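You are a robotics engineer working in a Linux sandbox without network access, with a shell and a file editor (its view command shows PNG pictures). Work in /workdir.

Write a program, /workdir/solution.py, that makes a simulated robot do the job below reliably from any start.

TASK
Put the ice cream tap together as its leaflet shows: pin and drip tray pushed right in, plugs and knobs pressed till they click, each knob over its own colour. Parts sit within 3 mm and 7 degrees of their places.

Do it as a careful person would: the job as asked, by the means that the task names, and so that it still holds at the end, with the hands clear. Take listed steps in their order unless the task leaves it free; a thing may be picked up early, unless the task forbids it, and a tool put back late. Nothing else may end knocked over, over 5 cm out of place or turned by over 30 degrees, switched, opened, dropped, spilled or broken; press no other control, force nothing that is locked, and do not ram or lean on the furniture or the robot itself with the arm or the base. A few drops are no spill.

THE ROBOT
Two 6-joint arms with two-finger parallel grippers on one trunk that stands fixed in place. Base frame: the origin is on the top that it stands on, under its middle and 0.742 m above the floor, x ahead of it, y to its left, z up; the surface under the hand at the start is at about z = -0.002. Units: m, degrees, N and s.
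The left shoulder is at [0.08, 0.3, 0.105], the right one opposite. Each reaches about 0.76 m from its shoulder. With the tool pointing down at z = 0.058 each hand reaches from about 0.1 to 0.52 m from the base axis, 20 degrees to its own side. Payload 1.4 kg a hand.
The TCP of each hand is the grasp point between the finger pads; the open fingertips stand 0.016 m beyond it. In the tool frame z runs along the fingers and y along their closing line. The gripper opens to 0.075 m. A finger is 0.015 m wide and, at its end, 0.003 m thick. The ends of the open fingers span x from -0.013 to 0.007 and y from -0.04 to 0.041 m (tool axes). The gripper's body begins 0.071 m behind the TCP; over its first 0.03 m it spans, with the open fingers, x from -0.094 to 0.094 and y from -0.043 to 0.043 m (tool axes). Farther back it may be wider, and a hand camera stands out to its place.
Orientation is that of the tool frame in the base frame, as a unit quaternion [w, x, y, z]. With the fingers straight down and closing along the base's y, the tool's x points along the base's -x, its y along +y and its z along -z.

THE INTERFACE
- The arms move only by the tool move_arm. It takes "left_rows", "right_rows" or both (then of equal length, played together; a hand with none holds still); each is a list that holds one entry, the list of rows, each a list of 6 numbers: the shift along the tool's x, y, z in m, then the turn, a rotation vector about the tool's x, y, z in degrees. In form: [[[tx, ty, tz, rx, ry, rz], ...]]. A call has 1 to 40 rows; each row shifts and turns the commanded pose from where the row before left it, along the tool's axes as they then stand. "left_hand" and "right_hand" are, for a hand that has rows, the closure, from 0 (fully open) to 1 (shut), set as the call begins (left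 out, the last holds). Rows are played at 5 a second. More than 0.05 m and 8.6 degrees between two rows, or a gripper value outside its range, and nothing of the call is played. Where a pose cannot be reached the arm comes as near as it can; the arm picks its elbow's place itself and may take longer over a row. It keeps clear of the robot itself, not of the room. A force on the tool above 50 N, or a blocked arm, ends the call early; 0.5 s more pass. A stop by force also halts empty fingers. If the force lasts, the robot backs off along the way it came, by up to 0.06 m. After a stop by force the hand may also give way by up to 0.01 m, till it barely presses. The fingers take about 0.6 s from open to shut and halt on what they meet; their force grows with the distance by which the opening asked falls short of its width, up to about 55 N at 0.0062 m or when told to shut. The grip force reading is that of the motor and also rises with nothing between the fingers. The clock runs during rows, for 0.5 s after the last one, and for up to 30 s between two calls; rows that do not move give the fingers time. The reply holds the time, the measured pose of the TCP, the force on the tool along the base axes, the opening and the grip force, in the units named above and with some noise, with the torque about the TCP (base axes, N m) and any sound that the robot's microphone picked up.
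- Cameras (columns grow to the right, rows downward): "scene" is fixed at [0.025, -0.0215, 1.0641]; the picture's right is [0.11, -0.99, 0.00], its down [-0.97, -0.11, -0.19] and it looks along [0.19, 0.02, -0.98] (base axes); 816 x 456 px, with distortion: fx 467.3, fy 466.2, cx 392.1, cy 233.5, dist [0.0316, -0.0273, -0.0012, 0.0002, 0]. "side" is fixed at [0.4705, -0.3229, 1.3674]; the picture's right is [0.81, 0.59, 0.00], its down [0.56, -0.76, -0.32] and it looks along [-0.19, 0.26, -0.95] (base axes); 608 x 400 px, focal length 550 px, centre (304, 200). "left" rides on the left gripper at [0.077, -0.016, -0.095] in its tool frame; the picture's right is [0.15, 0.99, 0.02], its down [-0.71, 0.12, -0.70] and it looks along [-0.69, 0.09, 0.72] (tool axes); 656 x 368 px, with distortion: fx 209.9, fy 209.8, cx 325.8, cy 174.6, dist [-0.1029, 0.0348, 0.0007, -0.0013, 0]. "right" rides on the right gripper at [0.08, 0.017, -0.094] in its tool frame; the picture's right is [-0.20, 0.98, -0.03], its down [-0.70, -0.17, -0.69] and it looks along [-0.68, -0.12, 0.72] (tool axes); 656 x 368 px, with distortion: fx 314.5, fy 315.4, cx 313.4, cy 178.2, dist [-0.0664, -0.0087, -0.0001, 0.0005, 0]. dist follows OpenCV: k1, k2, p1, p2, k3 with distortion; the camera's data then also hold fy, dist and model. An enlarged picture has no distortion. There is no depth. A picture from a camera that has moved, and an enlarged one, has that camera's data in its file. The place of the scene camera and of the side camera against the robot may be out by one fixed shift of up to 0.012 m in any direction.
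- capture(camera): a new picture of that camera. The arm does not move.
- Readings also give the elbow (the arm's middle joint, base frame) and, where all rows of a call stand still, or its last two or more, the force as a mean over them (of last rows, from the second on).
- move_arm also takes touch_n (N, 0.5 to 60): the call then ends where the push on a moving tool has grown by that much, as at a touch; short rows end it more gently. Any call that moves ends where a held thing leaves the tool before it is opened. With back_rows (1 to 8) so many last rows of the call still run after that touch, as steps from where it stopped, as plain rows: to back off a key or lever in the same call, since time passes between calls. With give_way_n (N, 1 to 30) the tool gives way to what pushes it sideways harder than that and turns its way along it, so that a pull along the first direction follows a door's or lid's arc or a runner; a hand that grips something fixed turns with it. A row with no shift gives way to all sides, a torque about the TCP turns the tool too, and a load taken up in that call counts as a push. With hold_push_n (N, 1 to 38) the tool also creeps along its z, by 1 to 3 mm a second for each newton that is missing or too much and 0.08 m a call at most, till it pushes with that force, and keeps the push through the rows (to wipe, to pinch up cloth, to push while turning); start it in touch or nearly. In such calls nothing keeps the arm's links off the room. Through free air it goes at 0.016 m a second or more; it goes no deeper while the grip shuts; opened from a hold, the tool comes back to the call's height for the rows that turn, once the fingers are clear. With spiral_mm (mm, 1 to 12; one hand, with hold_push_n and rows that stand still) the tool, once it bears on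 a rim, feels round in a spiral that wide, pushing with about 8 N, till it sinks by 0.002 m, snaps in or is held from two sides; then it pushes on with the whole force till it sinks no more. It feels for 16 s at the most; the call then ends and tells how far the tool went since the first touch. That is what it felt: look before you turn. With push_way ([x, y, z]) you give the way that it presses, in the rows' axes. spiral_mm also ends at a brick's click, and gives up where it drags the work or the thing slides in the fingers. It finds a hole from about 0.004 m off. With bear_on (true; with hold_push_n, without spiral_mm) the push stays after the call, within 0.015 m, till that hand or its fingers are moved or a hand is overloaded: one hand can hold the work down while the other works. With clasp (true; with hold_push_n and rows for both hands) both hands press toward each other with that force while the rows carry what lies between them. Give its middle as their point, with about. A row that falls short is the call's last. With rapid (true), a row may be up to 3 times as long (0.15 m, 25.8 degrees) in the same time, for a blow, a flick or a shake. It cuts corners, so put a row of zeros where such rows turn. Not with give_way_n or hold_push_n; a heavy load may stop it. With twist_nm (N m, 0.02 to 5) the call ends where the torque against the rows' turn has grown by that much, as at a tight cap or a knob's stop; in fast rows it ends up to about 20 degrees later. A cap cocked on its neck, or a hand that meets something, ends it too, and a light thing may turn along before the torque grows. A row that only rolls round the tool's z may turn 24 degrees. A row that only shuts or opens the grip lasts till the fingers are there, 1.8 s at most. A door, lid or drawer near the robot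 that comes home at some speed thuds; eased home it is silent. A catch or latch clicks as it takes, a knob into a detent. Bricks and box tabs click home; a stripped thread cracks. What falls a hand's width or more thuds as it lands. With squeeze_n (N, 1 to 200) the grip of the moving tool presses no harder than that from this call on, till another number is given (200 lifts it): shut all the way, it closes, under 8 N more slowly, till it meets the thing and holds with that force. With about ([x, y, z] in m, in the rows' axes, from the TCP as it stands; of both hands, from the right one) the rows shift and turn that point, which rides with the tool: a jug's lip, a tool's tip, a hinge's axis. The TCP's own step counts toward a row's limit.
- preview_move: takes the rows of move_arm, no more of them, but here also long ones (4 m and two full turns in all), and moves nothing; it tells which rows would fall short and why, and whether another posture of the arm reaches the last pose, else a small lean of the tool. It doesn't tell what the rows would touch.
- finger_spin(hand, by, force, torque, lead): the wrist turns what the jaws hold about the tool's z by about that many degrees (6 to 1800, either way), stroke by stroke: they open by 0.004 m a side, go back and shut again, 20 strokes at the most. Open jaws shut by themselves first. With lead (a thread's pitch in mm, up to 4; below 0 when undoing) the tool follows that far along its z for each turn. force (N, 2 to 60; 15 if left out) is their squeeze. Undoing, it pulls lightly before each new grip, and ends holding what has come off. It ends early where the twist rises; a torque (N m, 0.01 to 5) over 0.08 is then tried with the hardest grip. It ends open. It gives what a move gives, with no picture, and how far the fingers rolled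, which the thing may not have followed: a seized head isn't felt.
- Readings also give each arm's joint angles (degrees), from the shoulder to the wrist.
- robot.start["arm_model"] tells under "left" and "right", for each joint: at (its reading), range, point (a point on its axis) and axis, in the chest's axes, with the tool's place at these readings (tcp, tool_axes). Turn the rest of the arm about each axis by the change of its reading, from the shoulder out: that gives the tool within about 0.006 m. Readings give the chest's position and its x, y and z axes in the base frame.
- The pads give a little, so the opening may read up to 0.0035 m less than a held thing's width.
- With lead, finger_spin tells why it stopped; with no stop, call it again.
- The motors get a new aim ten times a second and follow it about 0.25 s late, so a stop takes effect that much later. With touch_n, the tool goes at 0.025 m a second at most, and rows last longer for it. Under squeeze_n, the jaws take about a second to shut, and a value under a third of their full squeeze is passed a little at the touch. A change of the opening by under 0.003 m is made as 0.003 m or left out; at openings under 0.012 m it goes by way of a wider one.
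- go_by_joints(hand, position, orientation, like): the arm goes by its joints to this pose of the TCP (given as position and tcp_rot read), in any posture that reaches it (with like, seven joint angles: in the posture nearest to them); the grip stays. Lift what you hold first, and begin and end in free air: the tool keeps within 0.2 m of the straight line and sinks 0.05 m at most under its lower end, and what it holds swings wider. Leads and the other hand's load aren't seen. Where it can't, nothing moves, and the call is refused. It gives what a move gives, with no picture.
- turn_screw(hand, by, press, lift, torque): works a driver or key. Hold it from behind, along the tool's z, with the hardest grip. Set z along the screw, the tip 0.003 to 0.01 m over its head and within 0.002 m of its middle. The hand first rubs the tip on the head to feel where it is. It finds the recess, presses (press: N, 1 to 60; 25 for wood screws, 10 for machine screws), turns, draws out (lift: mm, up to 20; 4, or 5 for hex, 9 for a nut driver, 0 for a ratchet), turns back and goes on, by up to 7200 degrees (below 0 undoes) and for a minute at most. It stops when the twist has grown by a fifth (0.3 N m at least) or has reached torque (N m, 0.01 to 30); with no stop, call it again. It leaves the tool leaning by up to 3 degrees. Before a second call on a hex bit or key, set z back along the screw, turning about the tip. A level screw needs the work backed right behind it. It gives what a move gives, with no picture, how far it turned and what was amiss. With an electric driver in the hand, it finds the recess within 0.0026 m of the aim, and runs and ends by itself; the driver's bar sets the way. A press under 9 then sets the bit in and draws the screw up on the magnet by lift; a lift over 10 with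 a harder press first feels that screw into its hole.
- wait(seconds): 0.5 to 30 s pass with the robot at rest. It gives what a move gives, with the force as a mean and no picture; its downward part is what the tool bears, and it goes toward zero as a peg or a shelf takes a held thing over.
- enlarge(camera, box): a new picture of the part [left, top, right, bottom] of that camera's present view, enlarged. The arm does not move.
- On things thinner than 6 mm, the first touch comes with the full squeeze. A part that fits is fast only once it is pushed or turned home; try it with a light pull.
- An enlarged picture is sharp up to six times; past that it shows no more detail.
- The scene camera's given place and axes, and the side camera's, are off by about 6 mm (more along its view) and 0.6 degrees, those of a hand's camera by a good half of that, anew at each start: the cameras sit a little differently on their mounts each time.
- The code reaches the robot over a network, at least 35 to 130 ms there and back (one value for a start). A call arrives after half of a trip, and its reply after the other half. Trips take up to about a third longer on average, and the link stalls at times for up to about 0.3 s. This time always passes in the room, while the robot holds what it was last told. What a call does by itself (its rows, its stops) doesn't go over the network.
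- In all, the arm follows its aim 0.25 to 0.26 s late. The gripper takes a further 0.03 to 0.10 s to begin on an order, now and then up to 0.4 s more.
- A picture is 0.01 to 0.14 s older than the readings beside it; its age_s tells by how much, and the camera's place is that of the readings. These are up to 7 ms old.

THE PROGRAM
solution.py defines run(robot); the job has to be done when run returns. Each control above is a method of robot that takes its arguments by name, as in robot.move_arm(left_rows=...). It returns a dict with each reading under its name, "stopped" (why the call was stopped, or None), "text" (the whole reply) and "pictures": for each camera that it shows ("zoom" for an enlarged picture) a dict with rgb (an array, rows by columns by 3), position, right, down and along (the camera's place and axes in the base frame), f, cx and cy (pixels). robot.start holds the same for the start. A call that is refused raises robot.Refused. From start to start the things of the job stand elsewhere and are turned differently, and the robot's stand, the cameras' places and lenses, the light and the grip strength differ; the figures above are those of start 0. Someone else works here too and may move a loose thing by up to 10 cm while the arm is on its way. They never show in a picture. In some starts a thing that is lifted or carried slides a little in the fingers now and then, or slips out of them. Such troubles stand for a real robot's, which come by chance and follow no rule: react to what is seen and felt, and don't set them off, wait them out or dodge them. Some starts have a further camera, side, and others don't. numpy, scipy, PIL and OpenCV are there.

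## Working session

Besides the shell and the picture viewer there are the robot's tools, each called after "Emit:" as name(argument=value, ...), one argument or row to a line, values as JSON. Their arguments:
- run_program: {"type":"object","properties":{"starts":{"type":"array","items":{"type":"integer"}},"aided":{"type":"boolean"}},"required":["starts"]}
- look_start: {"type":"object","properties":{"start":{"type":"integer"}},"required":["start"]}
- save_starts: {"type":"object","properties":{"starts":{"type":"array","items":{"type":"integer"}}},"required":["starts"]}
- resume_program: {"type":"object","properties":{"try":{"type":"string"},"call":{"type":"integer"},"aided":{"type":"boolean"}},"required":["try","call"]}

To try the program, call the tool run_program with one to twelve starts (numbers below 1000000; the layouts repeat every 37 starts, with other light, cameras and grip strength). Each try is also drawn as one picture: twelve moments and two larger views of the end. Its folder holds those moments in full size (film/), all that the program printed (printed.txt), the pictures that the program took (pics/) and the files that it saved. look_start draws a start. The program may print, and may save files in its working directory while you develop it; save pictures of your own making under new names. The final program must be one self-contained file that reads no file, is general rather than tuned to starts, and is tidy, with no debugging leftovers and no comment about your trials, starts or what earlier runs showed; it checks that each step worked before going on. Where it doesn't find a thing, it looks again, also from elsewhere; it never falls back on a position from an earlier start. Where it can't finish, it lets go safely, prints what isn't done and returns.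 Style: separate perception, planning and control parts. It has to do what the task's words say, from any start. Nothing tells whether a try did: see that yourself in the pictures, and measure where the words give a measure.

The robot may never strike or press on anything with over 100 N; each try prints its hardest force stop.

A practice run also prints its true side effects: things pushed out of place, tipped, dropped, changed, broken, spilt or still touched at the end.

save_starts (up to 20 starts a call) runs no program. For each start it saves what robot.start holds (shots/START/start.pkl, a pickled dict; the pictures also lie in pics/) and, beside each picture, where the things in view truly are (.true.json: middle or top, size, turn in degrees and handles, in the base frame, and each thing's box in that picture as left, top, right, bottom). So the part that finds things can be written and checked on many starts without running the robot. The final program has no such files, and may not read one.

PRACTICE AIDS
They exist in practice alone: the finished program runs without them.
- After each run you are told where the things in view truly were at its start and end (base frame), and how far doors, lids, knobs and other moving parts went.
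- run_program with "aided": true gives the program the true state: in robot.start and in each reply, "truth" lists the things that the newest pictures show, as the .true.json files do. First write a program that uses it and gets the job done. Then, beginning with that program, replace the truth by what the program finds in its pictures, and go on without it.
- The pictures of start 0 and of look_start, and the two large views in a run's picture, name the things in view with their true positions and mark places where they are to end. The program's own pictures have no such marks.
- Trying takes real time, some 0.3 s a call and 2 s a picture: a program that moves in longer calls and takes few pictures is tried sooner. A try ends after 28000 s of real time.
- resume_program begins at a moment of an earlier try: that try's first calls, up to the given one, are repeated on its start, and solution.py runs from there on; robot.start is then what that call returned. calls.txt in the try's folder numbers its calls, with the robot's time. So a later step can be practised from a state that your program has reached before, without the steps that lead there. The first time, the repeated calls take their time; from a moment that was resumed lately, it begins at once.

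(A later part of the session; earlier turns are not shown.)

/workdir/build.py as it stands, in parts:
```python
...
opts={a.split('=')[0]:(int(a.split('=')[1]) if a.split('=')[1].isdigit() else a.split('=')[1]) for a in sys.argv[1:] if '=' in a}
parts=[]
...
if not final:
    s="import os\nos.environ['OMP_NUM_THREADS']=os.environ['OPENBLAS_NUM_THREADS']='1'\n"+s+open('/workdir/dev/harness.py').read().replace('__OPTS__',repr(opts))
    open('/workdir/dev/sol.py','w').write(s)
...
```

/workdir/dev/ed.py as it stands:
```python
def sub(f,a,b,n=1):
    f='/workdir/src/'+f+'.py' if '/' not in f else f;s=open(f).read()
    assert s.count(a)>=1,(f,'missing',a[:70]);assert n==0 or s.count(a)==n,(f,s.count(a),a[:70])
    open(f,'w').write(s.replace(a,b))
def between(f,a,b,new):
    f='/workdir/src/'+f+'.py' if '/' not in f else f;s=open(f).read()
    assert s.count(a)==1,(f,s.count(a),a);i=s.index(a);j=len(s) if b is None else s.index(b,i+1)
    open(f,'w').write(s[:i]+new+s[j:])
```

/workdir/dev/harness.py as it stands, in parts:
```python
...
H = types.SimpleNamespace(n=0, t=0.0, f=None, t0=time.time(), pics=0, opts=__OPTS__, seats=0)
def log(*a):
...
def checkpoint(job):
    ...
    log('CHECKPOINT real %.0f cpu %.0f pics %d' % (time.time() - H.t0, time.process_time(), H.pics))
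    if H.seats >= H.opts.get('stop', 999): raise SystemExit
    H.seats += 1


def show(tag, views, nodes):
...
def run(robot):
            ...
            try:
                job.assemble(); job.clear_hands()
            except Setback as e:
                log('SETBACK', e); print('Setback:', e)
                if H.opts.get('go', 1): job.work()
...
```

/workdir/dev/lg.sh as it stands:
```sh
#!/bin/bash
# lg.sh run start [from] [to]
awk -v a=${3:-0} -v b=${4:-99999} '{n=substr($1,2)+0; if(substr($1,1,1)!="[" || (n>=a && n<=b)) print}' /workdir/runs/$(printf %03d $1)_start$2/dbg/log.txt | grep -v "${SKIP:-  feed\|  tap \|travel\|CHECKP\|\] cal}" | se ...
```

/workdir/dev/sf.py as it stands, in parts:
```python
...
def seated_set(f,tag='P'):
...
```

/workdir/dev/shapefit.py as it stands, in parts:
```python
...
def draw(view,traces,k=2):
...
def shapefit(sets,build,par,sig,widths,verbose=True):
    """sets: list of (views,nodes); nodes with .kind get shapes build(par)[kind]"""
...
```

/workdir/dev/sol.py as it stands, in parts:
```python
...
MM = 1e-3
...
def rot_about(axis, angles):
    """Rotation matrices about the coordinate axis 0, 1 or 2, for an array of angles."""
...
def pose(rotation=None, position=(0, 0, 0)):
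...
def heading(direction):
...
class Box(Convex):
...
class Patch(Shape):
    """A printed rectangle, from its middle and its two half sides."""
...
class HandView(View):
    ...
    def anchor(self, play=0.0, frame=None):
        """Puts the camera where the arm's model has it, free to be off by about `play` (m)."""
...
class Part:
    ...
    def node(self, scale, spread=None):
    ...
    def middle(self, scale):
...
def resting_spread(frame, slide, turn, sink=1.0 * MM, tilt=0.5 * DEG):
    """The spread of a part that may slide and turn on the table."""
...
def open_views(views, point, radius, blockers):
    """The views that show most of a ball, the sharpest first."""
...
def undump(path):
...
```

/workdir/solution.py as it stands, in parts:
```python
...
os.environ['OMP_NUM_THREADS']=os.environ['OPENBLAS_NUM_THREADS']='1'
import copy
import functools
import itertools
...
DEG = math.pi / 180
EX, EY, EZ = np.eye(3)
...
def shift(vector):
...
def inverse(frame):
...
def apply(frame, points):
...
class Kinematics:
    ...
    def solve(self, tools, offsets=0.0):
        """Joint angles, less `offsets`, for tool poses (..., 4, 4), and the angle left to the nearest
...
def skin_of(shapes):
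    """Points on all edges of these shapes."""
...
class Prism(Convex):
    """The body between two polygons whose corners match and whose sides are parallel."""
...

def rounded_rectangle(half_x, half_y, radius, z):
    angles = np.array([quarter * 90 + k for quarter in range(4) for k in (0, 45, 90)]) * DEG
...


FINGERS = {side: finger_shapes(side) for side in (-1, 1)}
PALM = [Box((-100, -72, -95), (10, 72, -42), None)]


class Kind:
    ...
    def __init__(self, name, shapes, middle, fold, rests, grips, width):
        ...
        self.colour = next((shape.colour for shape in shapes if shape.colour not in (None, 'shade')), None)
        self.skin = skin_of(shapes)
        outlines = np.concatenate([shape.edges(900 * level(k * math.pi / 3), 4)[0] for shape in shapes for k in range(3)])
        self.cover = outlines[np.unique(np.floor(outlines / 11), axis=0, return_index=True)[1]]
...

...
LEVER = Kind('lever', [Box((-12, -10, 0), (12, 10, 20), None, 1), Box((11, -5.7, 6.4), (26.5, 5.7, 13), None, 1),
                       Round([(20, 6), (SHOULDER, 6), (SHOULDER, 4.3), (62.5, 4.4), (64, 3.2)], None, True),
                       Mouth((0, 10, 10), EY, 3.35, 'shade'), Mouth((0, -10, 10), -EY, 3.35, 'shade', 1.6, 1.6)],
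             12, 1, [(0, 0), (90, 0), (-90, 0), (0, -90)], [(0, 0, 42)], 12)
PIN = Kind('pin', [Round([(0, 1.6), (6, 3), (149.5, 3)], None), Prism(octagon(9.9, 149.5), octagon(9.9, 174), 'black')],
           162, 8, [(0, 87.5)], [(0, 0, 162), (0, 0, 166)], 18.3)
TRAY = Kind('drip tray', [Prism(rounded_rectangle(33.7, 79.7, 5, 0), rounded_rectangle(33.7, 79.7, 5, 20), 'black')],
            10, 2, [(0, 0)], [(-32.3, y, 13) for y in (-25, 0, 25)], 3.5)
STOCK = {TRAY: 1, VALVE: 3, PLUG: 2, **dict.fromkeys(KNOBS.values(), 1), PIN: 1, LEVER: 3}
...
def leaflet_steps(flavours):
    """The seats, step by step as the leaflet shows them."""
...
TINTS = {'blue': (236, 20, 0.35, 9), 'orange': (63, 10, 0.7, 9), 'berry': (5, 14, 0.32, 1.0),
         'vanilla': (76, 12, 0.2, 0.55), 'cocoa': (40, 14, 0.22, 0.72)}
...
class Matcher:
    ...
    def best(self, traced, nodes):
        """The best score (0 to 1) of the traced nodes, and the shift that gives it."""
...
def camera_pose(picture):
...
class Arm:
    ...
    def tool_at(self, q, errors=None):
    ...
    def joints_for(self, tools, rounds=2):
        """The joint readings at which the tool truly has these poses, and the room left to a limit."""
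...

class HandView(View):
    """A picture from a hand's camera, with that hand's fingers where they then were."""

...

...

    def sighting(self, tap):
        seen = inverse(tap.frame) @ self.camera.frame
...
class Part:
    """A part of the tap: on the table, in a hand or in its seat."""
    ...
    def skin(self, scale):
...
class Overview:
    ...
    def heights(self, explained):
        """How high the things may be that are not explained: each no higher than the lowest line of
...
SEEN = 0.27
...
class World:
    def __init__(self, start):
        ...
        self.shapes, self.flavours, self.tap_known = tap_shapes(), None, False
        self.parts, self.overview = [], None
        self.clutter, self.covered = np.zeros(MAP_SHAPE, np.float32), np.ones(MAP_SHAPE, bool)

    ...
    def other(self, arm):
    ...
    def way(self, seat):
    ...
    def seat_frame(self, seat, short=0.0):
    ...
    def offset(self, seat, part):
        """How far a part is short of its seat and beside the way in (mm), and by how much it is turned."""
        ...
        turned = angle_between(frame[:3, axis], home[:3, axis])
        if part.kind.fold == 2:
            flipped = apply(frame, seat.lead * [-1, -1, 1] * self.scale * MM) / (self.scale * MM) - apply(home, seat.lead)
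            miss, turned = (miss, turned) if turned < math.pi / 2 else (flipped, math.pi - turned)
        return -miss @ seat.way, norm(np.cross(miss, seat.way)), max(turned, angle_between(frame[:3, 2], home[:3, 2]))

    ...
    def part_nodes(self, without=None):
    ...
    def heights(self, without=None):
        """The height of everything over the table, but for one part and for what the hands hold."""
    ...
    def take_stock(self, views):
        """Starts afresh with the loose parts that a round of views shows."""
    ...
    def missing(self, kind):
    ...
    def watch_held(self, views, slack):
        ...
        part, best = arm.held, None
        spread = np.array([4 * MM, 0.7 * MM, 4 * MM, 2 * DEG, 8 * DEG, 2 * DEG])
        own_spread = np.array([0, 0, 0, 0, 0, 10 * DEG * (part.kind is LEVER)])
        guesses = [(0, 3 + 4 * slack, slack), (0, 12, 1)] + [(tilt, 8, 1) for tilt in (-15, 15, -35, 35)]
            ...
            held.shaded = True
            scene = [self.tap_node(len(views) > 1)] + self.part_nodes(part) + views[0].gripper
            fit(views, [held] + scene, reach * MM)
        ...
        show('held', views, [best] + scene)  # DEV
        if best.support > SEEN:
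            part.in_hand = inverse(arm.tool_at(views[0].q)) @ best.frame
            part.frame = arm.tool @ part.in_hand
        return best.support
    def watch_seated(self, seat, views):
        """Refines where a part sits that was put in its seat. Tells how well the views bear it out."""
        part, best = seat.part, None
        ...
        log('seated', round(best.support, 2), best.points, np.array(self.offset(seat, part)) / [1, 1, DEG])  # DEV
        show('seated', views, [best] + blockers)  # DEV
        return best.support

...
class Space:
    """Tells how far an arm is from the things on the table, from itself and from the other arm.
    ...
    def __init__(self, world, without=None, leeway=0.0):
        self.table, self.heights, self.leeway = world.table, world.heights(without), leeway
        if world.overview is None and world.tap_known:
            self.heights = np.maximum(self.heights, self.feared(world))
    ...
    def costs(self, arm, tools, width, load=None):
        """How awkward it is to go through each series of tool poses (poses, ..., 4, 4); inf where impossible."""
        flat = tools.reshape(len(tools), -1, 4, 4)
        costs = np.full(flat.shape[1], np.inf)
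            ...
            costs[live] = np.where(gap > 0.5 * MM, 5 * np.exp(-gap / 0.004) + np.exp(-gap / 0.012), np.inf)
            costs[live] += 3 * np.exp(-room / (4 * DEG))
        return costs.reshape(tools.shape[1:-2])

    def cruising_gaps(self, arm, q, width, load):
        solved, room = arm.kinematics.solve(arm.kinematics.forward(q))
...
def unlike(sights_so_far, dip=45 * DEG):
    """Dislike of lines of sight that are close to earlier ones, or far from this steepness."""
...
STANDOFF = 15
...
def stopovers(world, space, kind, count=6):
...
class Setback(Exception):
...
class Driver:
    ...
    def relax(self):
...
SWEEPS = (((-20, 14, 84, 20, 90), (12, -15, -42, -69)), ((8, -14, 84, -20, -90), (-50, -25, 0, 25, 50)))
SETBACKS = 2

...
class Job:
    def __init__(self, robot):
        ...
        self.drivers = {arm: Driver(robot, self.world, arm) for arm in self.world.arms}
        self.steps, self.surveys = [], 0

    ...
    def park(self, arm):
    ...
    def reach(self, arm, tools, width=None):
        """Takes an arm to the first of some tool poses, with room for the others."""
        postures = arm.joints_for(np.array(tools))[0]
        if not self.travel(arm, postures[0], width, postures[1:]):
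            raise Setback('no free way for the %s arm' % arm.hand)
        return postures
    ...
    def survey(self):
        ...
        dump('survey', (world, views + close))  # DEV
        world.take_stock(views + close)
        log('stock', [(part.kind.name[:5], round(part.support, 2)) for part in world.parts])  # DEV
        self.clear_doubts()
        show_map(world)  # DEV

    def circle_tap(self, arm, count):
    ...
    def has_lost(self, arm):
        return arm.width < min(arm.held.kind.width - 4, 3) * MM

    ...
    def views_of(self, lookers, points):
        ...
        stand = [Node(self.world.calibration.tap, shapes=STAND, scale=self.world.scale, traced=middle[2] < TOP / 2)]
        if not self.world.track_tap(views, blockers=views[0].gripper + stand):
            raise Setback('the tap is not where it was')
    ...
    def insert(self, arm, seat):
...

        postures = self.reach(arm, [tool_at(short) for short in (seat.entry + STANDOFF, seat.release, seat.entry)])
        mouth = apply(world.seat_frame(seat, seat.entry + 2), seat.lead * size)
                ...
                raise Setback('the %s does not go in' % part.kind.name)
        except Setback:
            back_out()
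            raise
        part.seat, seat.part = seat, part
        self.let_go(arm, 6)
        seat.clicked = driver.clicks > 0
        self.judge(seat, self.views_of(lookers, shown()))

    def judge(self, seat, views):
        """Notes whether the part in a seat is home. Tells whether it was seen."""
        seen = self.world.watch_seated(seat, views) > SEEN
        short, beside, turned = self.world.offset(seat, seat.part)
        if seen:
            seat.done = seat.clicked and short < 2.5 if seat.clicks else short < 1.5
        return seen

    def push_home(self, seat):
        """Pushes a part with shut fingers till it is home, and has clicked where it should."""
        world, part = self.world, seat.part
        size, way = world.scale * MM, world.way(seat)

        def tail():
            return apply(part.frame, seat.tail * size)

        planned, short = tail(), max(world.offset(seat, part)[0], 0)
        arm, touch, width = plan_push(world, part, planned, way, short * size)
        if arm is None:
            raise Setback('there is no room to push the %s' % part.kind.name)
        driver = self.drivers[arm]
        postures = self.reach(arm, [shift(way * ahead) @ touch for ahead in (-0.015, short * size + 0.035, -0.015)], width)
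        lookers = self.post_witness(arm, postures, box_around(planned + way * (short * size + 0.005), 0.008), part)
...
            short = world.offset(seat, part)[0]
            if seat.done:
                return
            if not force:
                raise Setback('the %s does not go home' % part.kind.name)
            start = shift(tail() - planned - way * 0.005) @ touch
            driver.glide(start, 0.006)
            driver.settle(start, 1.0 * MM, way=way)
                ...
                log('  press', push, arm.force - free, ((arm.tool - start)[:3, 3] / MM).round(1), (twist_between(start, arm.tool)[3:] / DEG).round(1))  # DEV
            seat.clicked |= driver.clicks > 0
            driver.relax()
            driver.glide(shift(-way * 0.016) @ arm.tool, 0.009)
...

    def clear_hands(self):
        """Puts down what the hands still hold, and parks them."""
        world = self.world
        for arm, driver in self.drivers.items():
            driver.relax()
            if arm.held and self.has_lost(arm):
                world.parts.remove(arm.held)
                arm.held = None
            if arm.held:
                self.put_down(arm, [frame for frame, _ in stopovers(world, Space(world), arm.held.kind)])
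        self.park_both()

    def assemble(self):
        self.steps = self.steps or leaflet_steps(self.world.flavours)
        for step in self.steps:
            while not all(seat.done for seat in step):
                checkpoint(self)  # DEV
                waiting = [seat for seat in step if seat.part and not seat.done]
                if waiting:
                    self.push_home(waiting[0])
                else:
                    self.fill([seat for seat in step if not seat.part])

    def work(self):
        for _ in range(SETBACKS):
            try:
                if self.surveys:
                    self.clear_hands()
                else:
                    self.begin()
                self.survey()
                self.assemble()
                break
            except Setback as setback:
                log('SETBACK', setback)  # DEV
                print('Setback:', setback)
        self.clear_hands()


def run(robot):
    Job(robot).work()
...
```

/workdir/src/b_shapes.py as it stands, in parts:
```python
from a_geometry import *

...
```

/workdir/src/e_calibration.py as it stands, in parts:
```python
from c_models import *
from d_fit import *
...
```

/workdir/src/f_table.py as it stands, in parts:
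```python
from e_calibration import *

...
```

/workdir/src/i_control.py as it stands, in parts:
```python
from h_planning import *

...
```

```bash
cd /workdir/runs/018_start0/dbg; python3 ../../../dev/m.py 240 1700 09{85,93}_held.jpg 1000_held.jpg 1017_seated.jpg 1025_seated.jpg 1055_seated.jpg; cd /workdir; SKIP='feed\|CHECKP' dev/lg.sh 18 0 977 | grep "tap\|travel" | cut -c1-110
```

```text
[979 1451s] travel left [3, 1, 0] [25. -25. 0. 75. 0. 0.] lack [0.4 -0.5 0.9 -0.6 -0.6 0.5]
[982 1457s] travel right [5, 7, 2] [59. 23. 7. 61. 0. -40.] lack [-0. 0.5 -0.4 0. -0.1 -0. ]
[983 1462s] travel left [0, 1, 0] [-8. 16. 3. 82. -43. 33.] lack [-0.2 0.2 0.7 -0.1 -0.8 0.3]
[985 1462s] tap right 0.72 223 [-0.3 -1.9 -0.5 -0.4 0.1 -0. ]
[985 1462s] tap left 0.42 292 [1.5 -0.1 1.3 0.2 -0.4 -0.4]
[993 1470s] tap right 0.73 171 [0.8 -1.4 -0.3 -0. -0.3 -0.2]
[993 1470s] tap left 0.42 252 [1. 0.1 0.5 0.1 -0.2 -0.2]
[1000 1478s] tap right 0.8 151 [0.5 -0.7 1.6 -0.1 -0.1 -0.1]
[1000 1478s] tap left 0.38 246 [1.8 -1.5 -0.9 -0.3 -0.4 -0.3]
[1010 1493s] tap right 0.75 158 [0.7 0.3 -0.9 0.1 -0.1 0. ]
[1010 1493s] tap left 0.4 224 [1.5 -1.8 1.5 -0.3 -0.2 -0.1]
[1017 1502s] tap right 0.75 226 [1.1 0.7 -0.6 -0.1 0.1 -0.2]
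[1017 1502s] tap left 0.42 194 [2.2 -0.1 -0.5 -0.1 -0.4 -0.4]
[1019 1511s] travel right [5, 2, 0] [-25. -25. 0. 75. -0. -0.] lack [0.1 -1.7 0.4 0.4 0. 0.2]
[1022 1521s] travel left [1, 6, 2] [-78. 21. 22. 48. 29. 88.] lack [-0. 0.1 0.1 -0.1 0.2 0.1]
[1023 1526s] travel right [0, 1, 0] [4. 16. 15. 72. 58. 76.] lack [0.1 -0.7 0.9 -0.7 1.3 0.3]
[1025 1526s] tap left 0.5 61 [-0.6 -1.9 1.1 0.3 -0. 0.1]
[1025 1526s] tap right 0.53 284 [-0.6 0.1 1. 0.3 -0.1 -0.1]
[1055 1558s] tap left 0.76 166 [0.5 1.9 -1.2 0.1 0.2 0.2]
[1055 1558s] tap right 0.52 290 [-0.4 0.2 0.4 0.1 0.1 -0. ]
[1059 1571s] travel left [7, 2, 0] [25. -25. 0. 75. 0. 0.] lack [0.6 -0.5 0. -0.1 -0.9 -0.3]
[1060 1576s] travel right [0, 1, 0] [-25. -25. 0. 75. -0. -0.] lack [0.4 -1.8 -0.6 1. -0.8 -0.3]
```

View /workdir/tmp/m.png

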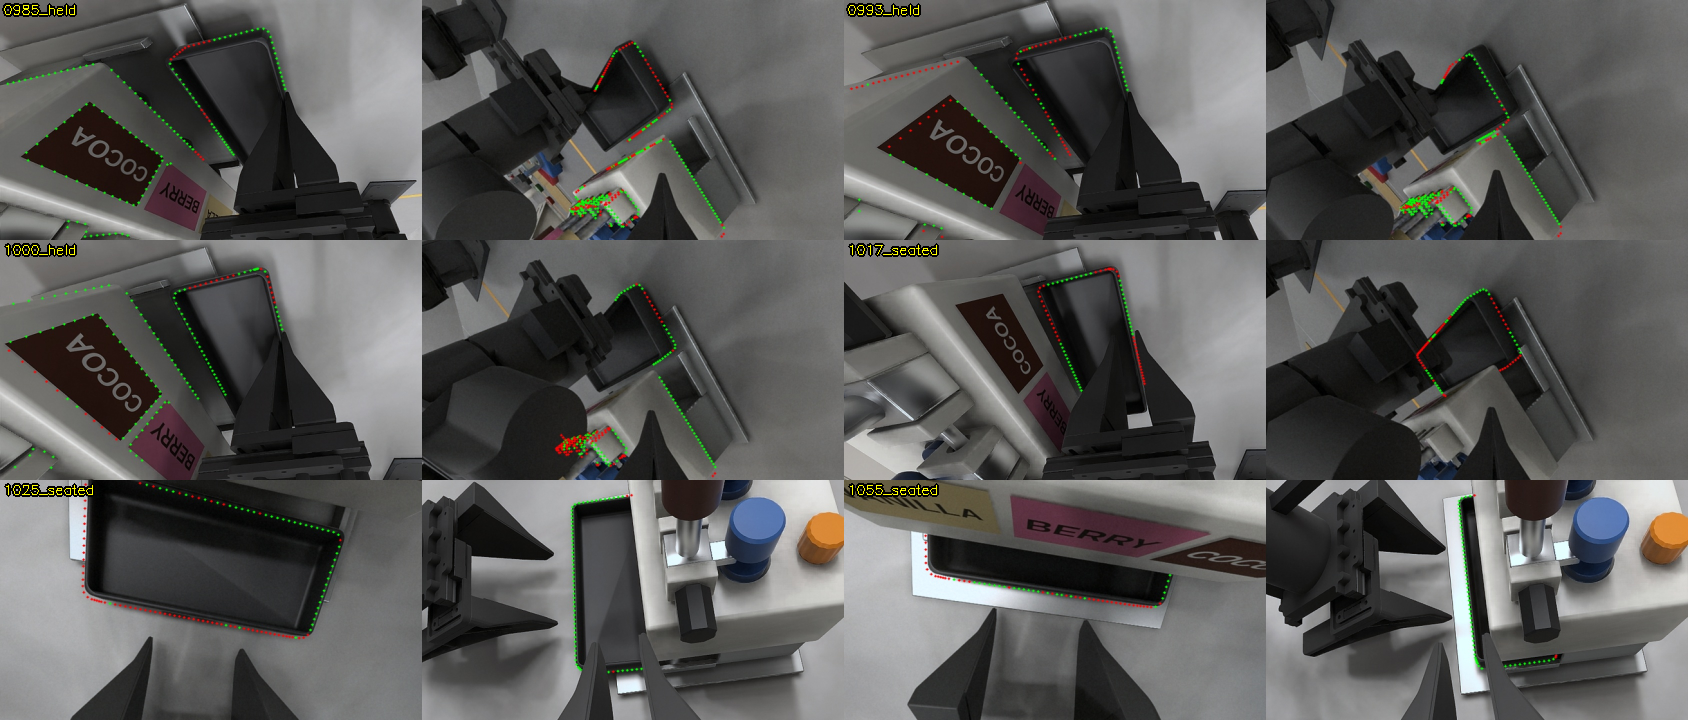

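```bash
cd /workdir && cat > tmp/ft.py <<'E'
import sys;sys.path.insert(0,'/workdir/dev')
from sf import *
sol.log=lambda *a:None
sets=[]
for n in (1025,1055):
    v,nodes=seated_set(f'runs/018_start0/dbg/{n:04d}_watch_seated.pkl');sets.append((v,nodes))
    t=nodes[1];f=nodes[0].start;f=pose(rot_about(2,heading(f[:3,0])),[*f[:2,3],t.frame[2,3]+.008*t.scale])
    nodes[0]=Node(f,resting_spread(f,.01,.1,.0003,.002),TRAY.shapes,t.scale);nodes[0].kind='P'
    [x.anchor(.002) for x in v];nodes.append(Node(t.frame,shapes=STAND,scale=t.scale))
for st in (0,9,5,2):
    w,views=undump(sorted(glob.glob(f'runs/015_start{st}/dbg/*_survey.pkl'))[0])
    job=undump(sorted(glob.glob(f'runs/015_start{st}/dbg/*_ck.pkl'))[0]);p=job.world.loose(TRAY)[0]
    [v.anchor() for v in views]
    vs=open_views(views,p.middle(w.scale),.06,[w.tap_node()])[:5];[v.anchor(.001) for v in vs]
    n=p.node(w.scale,resting_spread(p.frame,.01,.2,.0005,.002));n.start[2,3]=w.table;n.kind='P'
    sets.append((vs,[n,w.tap_node(True)]))
def build(p):
    return dict(P=[Box((-p['hx'],-p['hy'],p['z0']),(p['hx'],p['hy'],p['h']),'black',p['r'],False),Patch((0,0,p['zi']),(p['ix'],0,0),(0,p['iy'],0),None)])
par=dict(hx=34,hy=80,r=3,h=20,z0=0,zi=19.5,ix=30.3,iy=76.3)
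sig={k:1.5 for k in par}
par,tr=shapefit(sets,build,par,sig,np.array([2,2,1.5,1.5,1.2,1,.8,.6,.5,.4,.4])*MM)
for k,v in enumerate(sets[0][0]): cv2.imwrite(f'tmp/ov{k}.png',draw(v,tr))
print([round(np.mean(np.concatenate([t.fit[t.owner==k] for t in tr if hasattr(t.node,'kind')])),2) for k in (0,1)])
E
python3 tmp/ft.py; python3 dev/m.py 360 1420 tmp/ov[01].png
```

```text
hx=34.13, hy=80.58, r=4.15, h=20.59, z0=0.33, zi=20.74, ix=32.55, iy=76.94
sd hx=0.11, hy=0.21, r=0.95, h=0.69, z0=0.81, zi=0.34, ix=0.09, iy=0.17 | fit 0.66675079791345
[np.float64(0.66), np.float64(0.45)]
```

View /workdir/tmp/m.png

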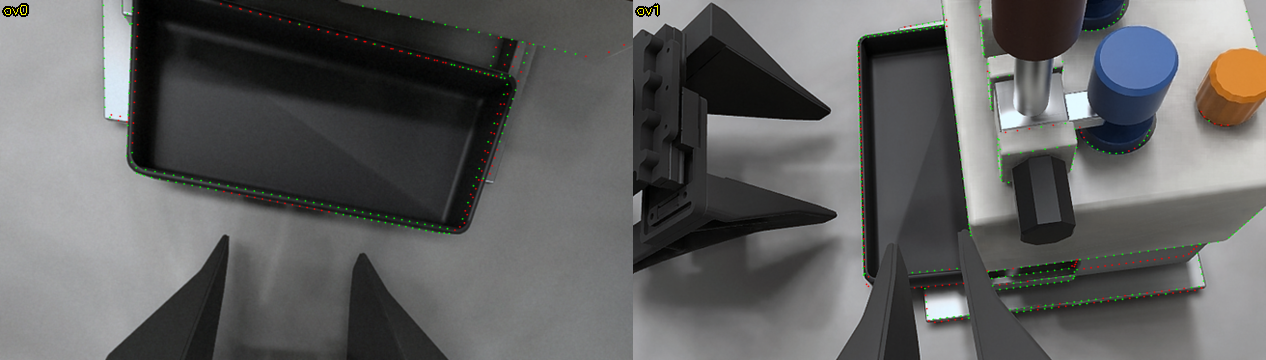

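```bash
cd /workdir && cat > tmp/e.py <<'E'
import sys;sys.path.insert(0,'/workdir/dev')
from ed import *
sub('a_geometry',"import copy\n","import contextlib\nimport copy\n")
between('c_models',"def rounded_rectangle","FINGERS =","")
sub('c_models',"[Prism(rounded_rectangle(33.7, 79.7, 5, 0), rounded_rectangle(33.7, 79.7, 5, 20), 'black')]","[Box((-34, -80.3, 0), (34, 80.3, 20.5), 'black', 3.5, creases=False)]")
sub('c_models',"[(-32.3, y, 13) for y in (-25, 0, 25)], 3.5)","[(-32.5, y, 14) for y in (0, -25, 25)], 3.2)")
sub('c_models',"PALM = [Box((-100, -72, -95), (10, 72, -42), None)]","""PALM = [Box((-100, -72, -95), (10, 72, -42), None)]
WRIST = [Box((-85, -40, -260), (-5, 40, -95), None), Box((-5, -38, -140), (105, 38, -85), None)]""")
sub('c_models',"""        self.skin = skin_of(shapes)
""","""        self.plainly_seen = 0.27 if self.colour in TINTS else 0.35 if self.colour else 0.42
        self.skin = skin_of(shapes)
""") if 0 else None
# hand views
between('e_calibration',"class HandView","    def sighting",'''def hand_nodes(tool, width):
    """A hand's node and those of its fingers, as things that block the view."""
    return [tool] + [Node(shift(EY * side * width / 2), shapes=shapes, parent=tool, traced=False)
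                     for side, shapes in FINGERS.items()]


class HandView(View):
    """A picture from a hand's camera, with both hands where they then were."""

    def __init__(self, arm, picture, other):
        super().__init__(picture, arm.white, None)
        self.arm, self.width = arm, arm.width
        self.q = arm.kinematics.solve(camera_pose(picture) @ inverse(arm.bracket))[0]
        self.other_hand = hand_nodes(Node(other.tool, shapes=PALM + WRIST, traced=False), other.width)
        self.anchor()

    def anchor(self, play=0.0):
        """Puts the camera where the arm's model has it, free to be off by about `play` (m)."""
        mount = self.arm.mount()
        self.camera = Node(self.arm.tool_at(self.q) @ mount, [play] * 3 + [5 * play] * 3)
        self.tool = Node(inverse(mount), shapes=PALM, parent=self.camera, traced=False)
        self.gripper = hand_nodes(self.tool, self.width) + self.other_hand

''')
sub('g_world',"self.part_nodes(part) + views[0].gripper","self.part_nodes(part)")
sub('j_job',"blockers=views[0].gripper + stand","blockers=stand")
sub('g_world',"2 * DEG, 8 * DEG, 2 * DEG])\n","2 * DEG, 8 * DEG, 2 * DEG]) * (0.15 if part.kind is TRAY else 1)\n")
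sub('g_world',"        self.parts, self.overview = [], None\n","        self.parts, self.overview, self.mishaps = [], None, []\n")
between('g_world',"        if part.kind.fold == 2:\n            flipped","        return -miss @","")
sub('g_world',"""        if best.support > SEEN:
            part.frame = best.frame
""","""        seen = best.support > (0.4 if part.kind is LEVER else SEEN)
        if seen:
            part.frame = best.frame
""")
sub('g_world',"""        show('seated', views, [best] + blockers)  # DEV
        return best.support""","""        show('seated', views, [best] + blockers)  # DEV
        return seen""")
sub('g_world',"that was put in its seat. Tells how well the views bear it out.","that was put in its seat. Tells whether the views show it.")
# planning
sub('h_planning',"""        self.table, self.heights, self.leeway = world.table, world.heights(without), leeway
""","""        self.table, self.heights, self.leeway, self.mishaps = world.table, world.heights(without), leeway, world.mishaps
""")
sub('h_planning',"""            costs[live] += 3 * np.exp(-room / (4 * DEG))
""","""            costs[live] += 3 * np.exp(-room / (4 * DEG))
            for posture in [posture for owner, posture in self.mishaps if owner is arm]:
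                costs[live] += 3 * np.exp(-((q - posture) ** 2).sum(2).min(0) / (25 * DEG) ** 2)
""")
sub('h_planning','''        """How awkward it is to go through each series of tool poses (poses, ..., 4, 4); inf where impossible."""''',
'''        """How awkward it is to go through each series of tool poses (poses, ..., 4, 4); inf where impossible.
        Postures like those in which the present step has already failed count as awkward."""''')
# job
sub('j_job',"SETBACKS = 2","SETBACKS, SETBACKS_IN_A_ROW = 16, 3")
sub('j_job',"self.steps, self.surveys = [], 0","self.steps, self.surveys, self.failures, self.attempt = [], 0, 0, None")
sub('j_job',"""        postures = arm.joints_for(np.array(tools))[0]
""","""        postures = arm.joints_for(np.array(tools))[0]
        self.attempt = arm, postures[0]
""")
sub('j_job',"""        world.take_stock(views + close)
""","""        self.steps = self.steps or leaflet_steps(world.flavours)
        self.check_seats([seat for seat in self.unlocked_seats() if seat.part])
        world.take_stock(views + close)
""")
sub('j_job',"""        self.clear_doubts()
        show_map""","""        self.clear_doubts()
        self.check_seats([seat for seat in self.unlocked_seats() if not (first_time or seat.part) and world.missing(seat.kind)])
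        show_map""")
sub('j_job',"return arm.width < min(arm.held.kind.width - 4, 3) * MM","return arm.width < min(arm.held.kind.width / 4, 3) * MM")
sub('j_job',"""        except Setback:
            back_out()
            raise
        part.seat, seat.part = seat, part
        self.let_go(arm, 6)
        seat.clicked = driver.clicks > 0
""","""        except Setback:
            with contextlib.suppress(Setback):
                back_out()
            if world.offset(seat, part)[0] < seat.entry - 2:
                leave()
            raise
        leave()
""")
sub('j_job',"""        postures = self.reach(arm, [tool_at(short) for short in (seat.entry + STANDOFF""","""        def leave():
            part.seat, seat.part, seat.clicked = seat, part, driver.clicks > 0
            self.let_go(arm, 6)

        postures = self.reach(arm, [tool_at(short) for short in (seat.entry + STANDOFF""")
between('j_job',"    def judge(","    def push_home",'''    def judge(self, seat, views):
        """Notes whether the part in a seat is home. Tells whether it was seen."""
        seen = self.world.watch_seated(seat, views)
        if seen:
            short, beside, turned = self.world.offset(seat, seat.part)
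            near = short < (2.5 if seat.clicked or seat.done else 1.5) and beside < 4 and turned < 7 * DEG
            seat.done = near and (seat.clicked or not seat.clicks)
        return seen

    def check_seats(self, seats):
        """Looks which of these seats hold a part, and whether it is home."""
        world, lookers, sights = self.world, [], []
        covers = [apply(world.seat_frame(seat), seat.kind.cover * world.scale * MM) for seat in seats]
        for arm in world.arms if seats else []:
            sight = self.face(arm, np.vstack(covers), unlike(sights, 40 * DEG), postures=[] if lookers else None)
            if sight is not None:
                lookers, sights = lookers + [arm], sights + [sight]
        for seat, cover in zip(seats, covers):
            views, done = self.views_of(lookers, cover), seat.done
            world.parts = [part for part in world.parts if part is not seat.part]
            seat.part = seat.part or Part(seat.kind, world.seat_frame(seat, min(seat.entry, 60)))
            if self.judge(seat, views):
                seat.part.seat = seat
                world.parts.append(seat.part)
            else:
                seat.part, seat.done = None, False
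            log('checked', seat.kind.name, done, seat.done, bool(seat.part))  # DEV

'''.replace("views, done = self.views_of(lookers, cover), seat.done","views = self.views_of(lookers, cover)\n            done = seat.done  # DEV"))
sub('j_job',"""        for force in (30, 38, 42, 0) if seat.clicks else (12, 25, 40, 0) if way[2] else (6, 9, 9, 0):
            self.judge(seat, self.views_of(lookers, part.skin(world.scale)))
            short = world.offset(seat, part)[0]
            if seat.done:
                return
            if not force:
                raise Setback('the %s does not go home' % part.kind.name)
""","""        for force in (30, 38, 42, 0) if seat.clicks else (12, 25, 40, 0) if way[2] else (6, 9, 9, 0):
            if not self.judge(seat, self.views_of(lookers, part.skin(world.scale))):
                raise Setback('the %s is not seen in its seat' % part.kind.name)
            short = world.offset(seat, part)[0]
            if seat.done:
                return
            if not force:
                raise Setback('the %s does not go home' % part.kind.name)
""")
sub('j_job',"""            seat.clicked |= driver.clicks > 0
            driver.relax()""","""            seat.clicked |= driver.clicks > 0 or (force > 40 and short < 1.2)
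            driver.relax()""")
between('j_job',"    def clear_hands",None,'''    def clear_hands(self):
        """Puts down what the hands still hold, and parks them."""
        world = self.world
        for arm, driver in self.drivers.items():
            driver.relax()
            if arm.held and self.has_lost(arm):
                world.parts.remove(arm.held)
                arm.held = None
            if arm.held:
                self.put_down(arm, [frame for frame, _ in stopovers(world, Space(world), arm.held.kind)])
        self.park_both()

    def unlocked_seats(self):
        """The seats of the step in hand, and those of the levers while no pin holds them."""
        for before, step in zip([[]] + self.steps, self.steps):
            if not all(seat.done for seat in step):
                return [seat for seat in before * (step[0].kind is PIN) + step if not (seat.clicks and seat.done)]
        return []

    def assemble(self):
        for step in self.steps:
            while not all(seat.done for seat in step):
                checkpoint(self)  # DEV
                count, waiting = sum(seat.done for seat in step), [seat for seat in step if seat.part and not seat.done]
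                if waiting:
                    self.push_home(waiting[0])
                else:
                    self.fill([seat for seat in step if not seat.part])
                if step[0].kind is LEVER and all(seat.done for seat in step):
                    self.check_seats(step)
                    if not all(seat.done for seat in step):
                        raise Setback('a lever has shifted')
                if sum(seat.done for seat in step) > count:
                    self.failures, self.world.mishaps = 0, []

    def note_setback(self, setback):
        log('SETBACK', setback)  # DEV
        print('Setback:', setback)
        self.world.mishaps += [self.attempt] * bool(self.attempt)
        self.failures, self.attempt = self.failures + 1, None

    def finish(self):
        """Leaves the hands empty and clear, and tells what is not done."""
        for _ in range(4):
            try:
                self.clear_hands()
                break
            except Setback as setback:
                self.note_setback(setback)
        for arm, driver in self.drivers.items():
            with contextlib.suppress(Setback):
                if arm.held:
                    height = arm.held.skin(self.world.scale)[:, 2].min() - self.world.table
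                    driver.feed(arm.tool, -EZ, np.arange(0, max(height, 0) + 5 * MM, 4 * MM), 6)
                    self.let_go(arm, 10)
                    self.park(arm)
        undone = [seat.kind.name for step in self.steps for seat in step if not seat.done] if self.steps else ['all steps']
        log('FINISH', undone)  # DEV
        print('Not done: ' + ', '.join(undone) if undone else 'The tap is put together.')

    def work(self):
        for count in range(SETBACKS):
            try:
                if count or self.surveys:
                    self.clear_hands()
                else:
                    self.begin()
                self.survey()
                self.assemble()
                break
            except Setback as setback:
                self.note_setback(setback)
            if self.failures >= SETBACKS_IN_A_ROW:
                break
        self.finish()


def run(robot):
    Job(robot).work()
''')
sub('/workdir/dev/harness.py',"job.assemble(); job.clear_hands()","job.assemble(); job.finish()")
sub('/workdir/dev/harness.py',"log('SETBACK', e); print('Setback:', e)","job.note_setback(e)")
sub('/workdir/dev/harness.py',"    if H.seats >= H.opts.get('stop', 999): raise SystemExit","    if H.seats >= H.opts.get('stop', 999) or H.t > H.opts.get('tmax', 2600): raise SystemExit")
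E
python3 tmp/e.py; python3 build.py; python3 -m pyflakes solution.py 2>&1 | head; cat > dev/sum.sh <<'E'
#!/bin/bash
# sum.sh run : one line per start
for d in /workdir/runs/$(printf %03d $1)_start*; do echo "== ${d##*_}: $(grep -c 'picked' $d/dbg/log.txt) picks, $(grep -c "heard" $d/dbg/log.txt) sounds"; grep "SETBACK\|FINISH\|END\|Error\|thud" $d/dbg/log.txt | cut -c1-170; done
E
chmod +x dev/sum.sh
```

```text
2736 lines
python3.13: No module named pyflakes
```

Emit:
run_program(
  starts=[1,2,3,5,7,9],
)

```text
start 1: the program ran to its end; ended at 14 s after 6 calls; force stops 0; side effects: none; picture: runs/019_start1/film.png
truly, at the start (base frame, m): draw valve middle [0.181, 0.241, 0.036], turned -163.0 degrees; draw lever middle [0.319, 0.325, 0.025], turned 22.0 degrees; draw valve middle [0.547, 0.313, 0.036], turned -54.0 degrees; draw lever middle [0.401, -0.09, 0.025], turned -33.0 degrees; draw valve middle [0.162, 0.124, 0.036], turned -24.0 degrees; draw lever middle [0.347, -0.235, 0.025], turned -171.0 degrees; pivot pin middle [0.399, -0.146, -0.001], turned -161.0 degrees; drip tray middle [0.216, 0.014, 0.002], turned -81.0 degrees; lever knob middle [0.389, 0.274, 0.005], turned -154.0 degrees; lever knob middle [0.369, 0.21, 0.009], turned 121.0 degrees; lever knob middle [0.45, 0.237, 0.005], turned 28.0 degrees; bleed plug middle [0.24, 0.357, 0.003], turned 159.0 degrees; bleed plug middle [0.24, 0.286, 0.003], turned -87.0 degrees; thumb nut middle [0.336, -0.343, 0.093], turned -107.0 degrees; sump filter middle [0.432, 0.382, 0.021], turned 118.0 degrees; worn roller middle [0.314, -0.377, 0.049], turned 73.0 degrees
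truly, at the end (base frame, m): draw valve middle [0.181, 0.241, 0.036], turned -163.0 degrees; draw lever middle [0.319, 0.325, 0.025], turned 22.0 degrees; draw valve middle [0.547, 0.313, 0.036], turned -54.0 degrees; draw lever middle [0.401, -0.09, 0.025], turned -33.0 degrees; draw valve middle [0.162, 0.124, 0.036], turned -24.0 degrees; draw lever middle [0.347, -0.235, 0.025], turned -171.0 degrees; pivot pin middle [0.399, -0.146, -0.001], turned -161.0 degrees; drip tray middle [0.216, 0.014, 0.002], turned -81.0 degrees; lever knob middle [0.389, 0.274, 0.005], turned -154.0 degrees; lever knob middle [0.369, 0.21, 0.009], turned 121.0 degrees; lever knob middle [0.45, 0.237, 0.005], turned 28.0 degrees; bleed plug middle [0.24, 0.357, 0.003], turned 159.0 degrees; bleed plug middle [0.24, 0.286, 0.003], turned -87.0 degrees; thumb nut middle [0.302, -0.455, 0.093], turned -107.0 degrees; thumb nut middle [0.336, -0.343, 0.093], turned -107.0 degrees; pump cover middle [0.319, -0.399, 0.067], turned -107.0 degrees
TypeError: HandView.__init__() missing 1 required positional argument: 'other'

start 2: the program ran to its end; ended at 14 s after 6 calls; force stops 0; side effects: none; picture: runs/019_start2/film.png
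truly, at the start (base frame, m): draw valve middle [0.161, 0.088, 0.033], turned 163.0 degrees; draw lever middle [0.366, -0.194, 0.023], turned -79.0 degrees; draw valve middle [0.425, -0.192, 0.033], turned 36.0 degrees; draw lever middle [0.13, -0.167, 0.023], turned 35.0 degrees; draw valve middle [0.399, 0.167, 0.033], turned 121.0 degrees; draw lever middle [0.471, 0.059, 0.023], turned -56.0 degrees; pivot pin middle [0.365, -0.243, -0.003], turned -179.0 degrees; drip tray middle [0.146, -0.024, 0.001], turned 177.0 degrees; lever knob middle [0.195, 0.165, 0.003], turned -149.0 degrees; lever knob middle [0.369, 0.206, 0.003], turned -123.0 degrees; lever knob middle [0.342, 0.148, 0.003], turned 159.0 degrees; bleed plug middle [0.155, 0.244, 0.001], turned 155.0 degrees; bleed plug middle [0.237, 0.256, 0.001], turned 37.0 degrees; sump filter middle [0.399, 0.311, 0.021], turned 89.0 degrees; spindle nut middle [0.332, 0.284, 0.0], turned 62.0 degrees; rinse jet middle [0.415, 0.411, 0.0], turned 146.0 degrees
truly, at the end (base frame, m): draw valve middle [0.161, 0.088, 0.033], turned 163.0 degrees; draw lever middle [0.366, -0.194, 0.023], turned -79.0 degrees; draw valve middle [0.425, -0.192, 0.033], turned 36.0 degrees; draw lever middle [0.13, -0.167, 0.023], turned 35.0 degrees; draw valve middle [0.399, 0.167, 0.033], turned 121.0 degrees; draw lever middle [0.471, 0.059, 0.023], turned -56.0 degrees; pivot pin middle [0.365, -0.243, -0.003], turned -179.0 degrees; drip tray middle [0.146, -0.024, 0.001], turned 177.0 degrees; lever knob middle [0.195, 0.165, 0.003], turned -149.0 degrees; lever knob middle [0.369, 0.206, 0.003], turned -123.0 degrees; lever knob middle [0.342, 0.148, 0.003], turned 159.0 degrees; bleed plug middle [0.155, 0.244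, 0.001], turned 155.0 degrees; bleed plug middle [0.237, 0.256, 0.001], turned 37.0 degrees; thumb nut middle [0.218, -0.424, 0.09], turned -54.0 degrees; pump cover middle [0.251, -0.471, 0.065], turned -54.0 degrees; thumb nut middle [0.285, -0.518, 0.09], turned -54.0 degrees
TypeError: HandView.__init__() missing 1 required positional argument: 'other'

start 3: the program ran to its end; ended at 14 s after 6 calls; force stops 0; side effects: none; picture: runs/019_start3/film.png
truly, at the start (base frame, m): draw valve middle [0.18, -0.22, 0.038], turned 115.0 degrees; draw lever middle [0.314, 0.131, 0.027], turned 6.0 degrees; draw valve middle [0.277, -0.379, 0.038], turned 42.0 degrees; draw lever middle [0.15, 0.18, 0.027], turned 158.0 degrees; draw valve middle [0.323, 0.231, 0.038], turned 118.0 degrees; draw lever middle [0.421, -0.222, 0.027], turned 83.0 degrees; pivot pin middle [0.359, -0.286, 0.002], turned 160.0 degrees; drip tray middle [0.169, -0.023, 0.005], turned 81.0 degrees; lever knob middle [0.44, 0.054, 0.012], turned 56.0 degrees; lever knob middle [0.509, 0.111, 0.008], turned 129.0 degrees; lever knob middle [0.358, 0.123, 0.008], turned -44.0 degrees; bleed plug middle [0.542, 0.154, 0.005], turned 120.0 degrees; bleed plug middle [0.399, 0.21, 0.005], turned 81.0 degrees; spindle nut middle [0.4, 0.287, 0.005], turned 134.0 degrees; rinse jet middle [0.396, 0.337, 0.004], turned 116.0 degrees; sump filter middle [0.483, 0.267, 0.023], turned 59.0 degrees
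truly, at the end (base frame, m): draw valve middle [0.18, -0.22, 0.038], turned 115.0 degrees; draw lever middle [0.314, 0.131, 0.027], turned 6.0 degrees; draw valve middle [0.277, -0.379, 0.038], turned 42.0 degrees; draw lever middle [0.15, 0.18, 0.027], turned 158.0 degrees; draw valve middle [0.323, 0.231, 0.038], turned 118.0 degrees; draw lever middle [0.421, -0.222, 0.027], turned 83.0 degrees; pivot pin middle [0.359, -0.286, 0.002], turned 160.0 degrees; drip tray middle [0.169, -0.023, 0.005], turned 81.0 degrees; lever knob middle [0.44, 0.054, 0.012], turned 56.0 degrees; lever knob middle [0.509, 0.111, 0.008], turned 129.0 degrees; lever knob middle [0.358, 0.123, 0.008], turned -44.0 degrees; bleed plug middle [0.542, 0.154, 0.005], turned 120.0 degrees; bleed plug middle [0.399, 0.21, 0.005], turned 81.0 degrees; thumb nut middle [0.203, -0.43, 0.102], turned -116.0 degrees; pump cover middle [0.175, -0.485, 0.074], turned -116.0 degrees; roller retainer middle [0.181, -0.488, 0.075], turned -116.0 degrees
TypeError: HandView.__init__() missing 1 required positional argument: 'other'

start 5: the program ran to its end; ended at 13 s after 6 calls; force stops 0; side effects: none; picture: runs/019_start5/film.png
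truly, at the start (base frame, m): draw valve middle [0.268, 0.063, 0.039], turned -87.0 degrees; draw lever middle [0.177, 0.086, 0.029], turned -148.0 degrees; draw valve middle [0.418, -0.158, 0.039], turned -15.0 degrees; draw lever middle [0.46, 0.198, 0.029], turned -114.0 degrees; draw valve middle [0.511, 0.0, 0.039], turned -75.0 degrees; draw lever middle [0.367, 0.129, 0.029], turned -28.0 degrees; pivot pin middle [0.419, -0.242, 0.004], turned -162.0 degrees; drip tray middle [0.271, -0.089, 0.008], turned -78.0 degrees; lever knob middle [0.28, 0.118, 0.01], turned -168.0 degrees; lever knob middle [0.31, 0.156, 0.01], turned -49.0 degrees; lever knob middle [0.454, 0.14, 0.01], turned -131.0 degrees; bleed plug middle [0.243, 0.157, 0.008], turned -11.0 degrees; bleed plug middle [0.389, 0.248, 0.008], turned -32.0 degrees; sump filter middle [0.365, 0.316, 0.024], turned 131.0 degrees; thumb nut middle [0.391, -0.424, 0.101], turned -74.0 degrees; pump roller middle [0.339, -0.316, 0.01], turned 97.0 degrees
truly, at the end (base frame, m): draw valve middle [0.268, 0.063, 0.039], turned -87.0 degrees; draw lever middle [0.177, 0.086, 0.029], turned -148.0 degrees; draw valve middle [0.418, -0.158, 0.039], turned -15.0 degrees; draw lever middle [0.46, 0.198, 0.029], turned -114.0 degrees; draw valve middle [0.511, 0.0, 0.039], turned -75.0 degrees; draw lever middle [0.367, 0.129, 0.029], turned -28.0 degrees; pivot pin middle [0.419, -0.242, 0.004], turned -162.0 degrees; drip tray middle [0.271, -0.089, 0.008], turned -78.0 degrees; lever knob middle [0.28, 0.118, 0.01], turned -168.0 degrees; lever knob middle [0.31, 0.156, 0.01], turned -49.0 degrees; lever knob middle [0.454, 0.14, 0.01], turned -131.0 degrees; bleed plug middle [0.243, 0.157, 0.008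], turned -11.0 degrees; bleed plug middle [0.389, 0.248, 0.008], turned -32.0 degrees; rinse arm middle [0.294, 0.451, 0.008], turned -157.0 degrees; rinse jet middle [0.267, 0.38, 0.007], turned 142.0 degrees; thumb nut middle [0.391, -0.424, 0.101], turned -74.0 degrees
TypeError: HandView.__init__() missing 1 required positional argument: 'other'

start 7: the program ran to its end; ended at 14 s after 6 calls; force stops 0; side effects: none; picture: runs/019_start7/film.png
truly, at the start (base frame, m): draw valve middle [0.129, -0.004, 0.043], turned -144.0 degrees; draw lever middle [0.2, 0.015, 0.031], turned 111.0 degrees; draw valve middle [0.15, -0.068, 0.043], turned -97.0 degrees; draw lever middle [0.381, -0.384, 0.031], turned -70.0 degrees; draw valve middle [0.131, -0.148, 0.043], turned -176.0 degrees; draw lever middle [0.324, 0.089, 0.031], turned -40.0 degrees; pivot pin middle [0.439, -0.314, 0.004], turned -174.0 degrees; drip tray middle [0.253, -0.128, 0.008], turned -80.0 degrees; lever knob middle [0.453, 0.119, 0.01], turned -30.0 degrees; lever knob middle [0.431, 0.072, 0.01], turned -103.0 degrees; lever knob middle [0.355, 0.026, 0.01], turned -89.0 degrees; bleed plug middle [0.27, 0.103, 0.008], turned 82.0 degrees; bleed plug middle [0.403, 0.197, 0.008], turned -25.0 degrees; sump filter middle [0.438, 0.25, 0.025], turned 61.0 degrees; rinse jet middle [0.359, 0.333, 0.006], turned 102.0 degrees; rinse jet middle [0.316, 0.293, 0.006], turned 62.0 degrees
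truly, at the end (base frame, m): draw valve middle [0.129, -0.004, 0.043], turned -144.0 degrees; draw lever middle [0.2, 0.015, 0.031], turned 111.0 degrees; draw valve middle [0.15, -0.068, 0.043], turned -97.0 degrees; draw lever middle [0.381, -0.384, 0.031], turned -70.0 degrees; draw valve middle [0.131, -0.148, 0.043], turned -176.0 degrees; draw lever middle [0.324, 0.089, 0.031], turned -40.0 degrees; pivot pin middle [0.439, -0.314, 0.004], turned -174.0 degrees; drip tray middle [0.253, -0.128, 0.008], turned -80.0 degrees; lever knob middle [0.453, 0.119, 0.01], turned -30.0 degrees; lever knob middle [0.431, 0.072, 0.01], turned -103.0 degrees; lever knob middle [0.355, 0.026, 0.01], turned -89.0 degrees; bleed plug middle [0.27, 0.103, 0.008], turned 82.0 degrees; bleed plug middle [0.403, 0.197, 0.008], turned -25.0 degrees; thumb nut middle [0.332, -0.498, 0.098], turned -46.0 degrees; rinse arm middle [0.307, 0.372, 0.008], turned -170.0 degrees; glasswasher sump middle [0.299, 0.558, 0.065], turned -70.0 degrees
TypeError: HandView.__init__() missing 1 required positional argument: 'other'

start 9: the program ran to its end; ended at 13 s after 6 calls; force stops 0; side effects: none; picture: runs/019_start9/film.png
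truly, at the start (base frame, m): draw valve middle [0.193, 0.127, 0.039], turned -1.0 degrees; draw lever middle [0.26, -0.187, 0.028], turned 61.0 degrees; draw valve middle [0.477, 0.285, 0.039], turned -156.0 degrees; draw lever middle [0.516, -0.073, 0.028], turned -33.0 degrees; draw valve middle [0.295, 0.226, 0.039], turned 172.0 degrees; draw lever middle [0.259, 0.027, 0.028], turned 64.0 degrees; pivot pin middle [0.396, -0.213, 0.003], turned -178.0 degrees; drip tray middle [0.139, -0.038, 0.006], turned 71.0 degrees; lever knob middle [0.252, 0.191, 0.009], turned -40.0 degrees; lever knob middle [0.266, 0.102, 0.013], turned 125.0 degrees; lever knob middle [0.389, 0.202, 0.009], turned 47.0 degrees; bleed plug middle [0.231, 0.294, 0.007], turned 102.0 degrees; bleed plug middle [0.378, 0.154, 0.007], turned 165.0 degrees; thumb nut middle [0.317, -0.366, 0.097], turned -86.0 degrees; sump filter middle [0.4, 0.384, 0.026], turned 91.0 degrees; pump roller middle [0.344, -0.423, 0.053], turned 94.0 degrees
truly, at the end (base frame, m): draw valve middle [0.193, 0.127, 0.039], turned -1.0 degrees; draw lever middle [0.26, -0.187, 0.028], turned 61.0 degrees; draw valve middle [0.477, 0.285, 0.039], turned -156.0 degrees; draw lever middle [0.516, -0.073, 0.028], turned -33.0 degrees; draw valve middle [0.295, 0.226, 0.039], turned 172.0 degrees; draw lever middle [0.259, 0.027, 0.028], turned 64.0 degrees; pivot pin middle [0.396, -0.213, 0.003], turned -178.0 degrees; drip tray middle [0.139, -0.038, 0.006], turned 71.0 degrees; lever knob middle [0.252, 0.191, 0.009], turned -40.0 degrees; lever knob middle [0.266, 0.102, 0.013], turned 125.0 degrees; lever knob middle [0.389, 0.202, 0.009], turned 47.0 degrees; bleed plug middle [0.231, 0.294, 0.007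], turned 102.0 degrees; bleed plug middle [0.378, 0.154, 0.007], turned 165.0 degrees; thumb nut middle [0.317, -0.366, 0.097], turned -86.0 degrees; thumb nut middle [0.326, -0.483, 0.097], turned -86.0 degrees; pump cover middle [0.321, -0.425, 0.071], turned -86.0 degrees
TypeError: HandView.__init__() missing 1 required positional argument: 'other'
```

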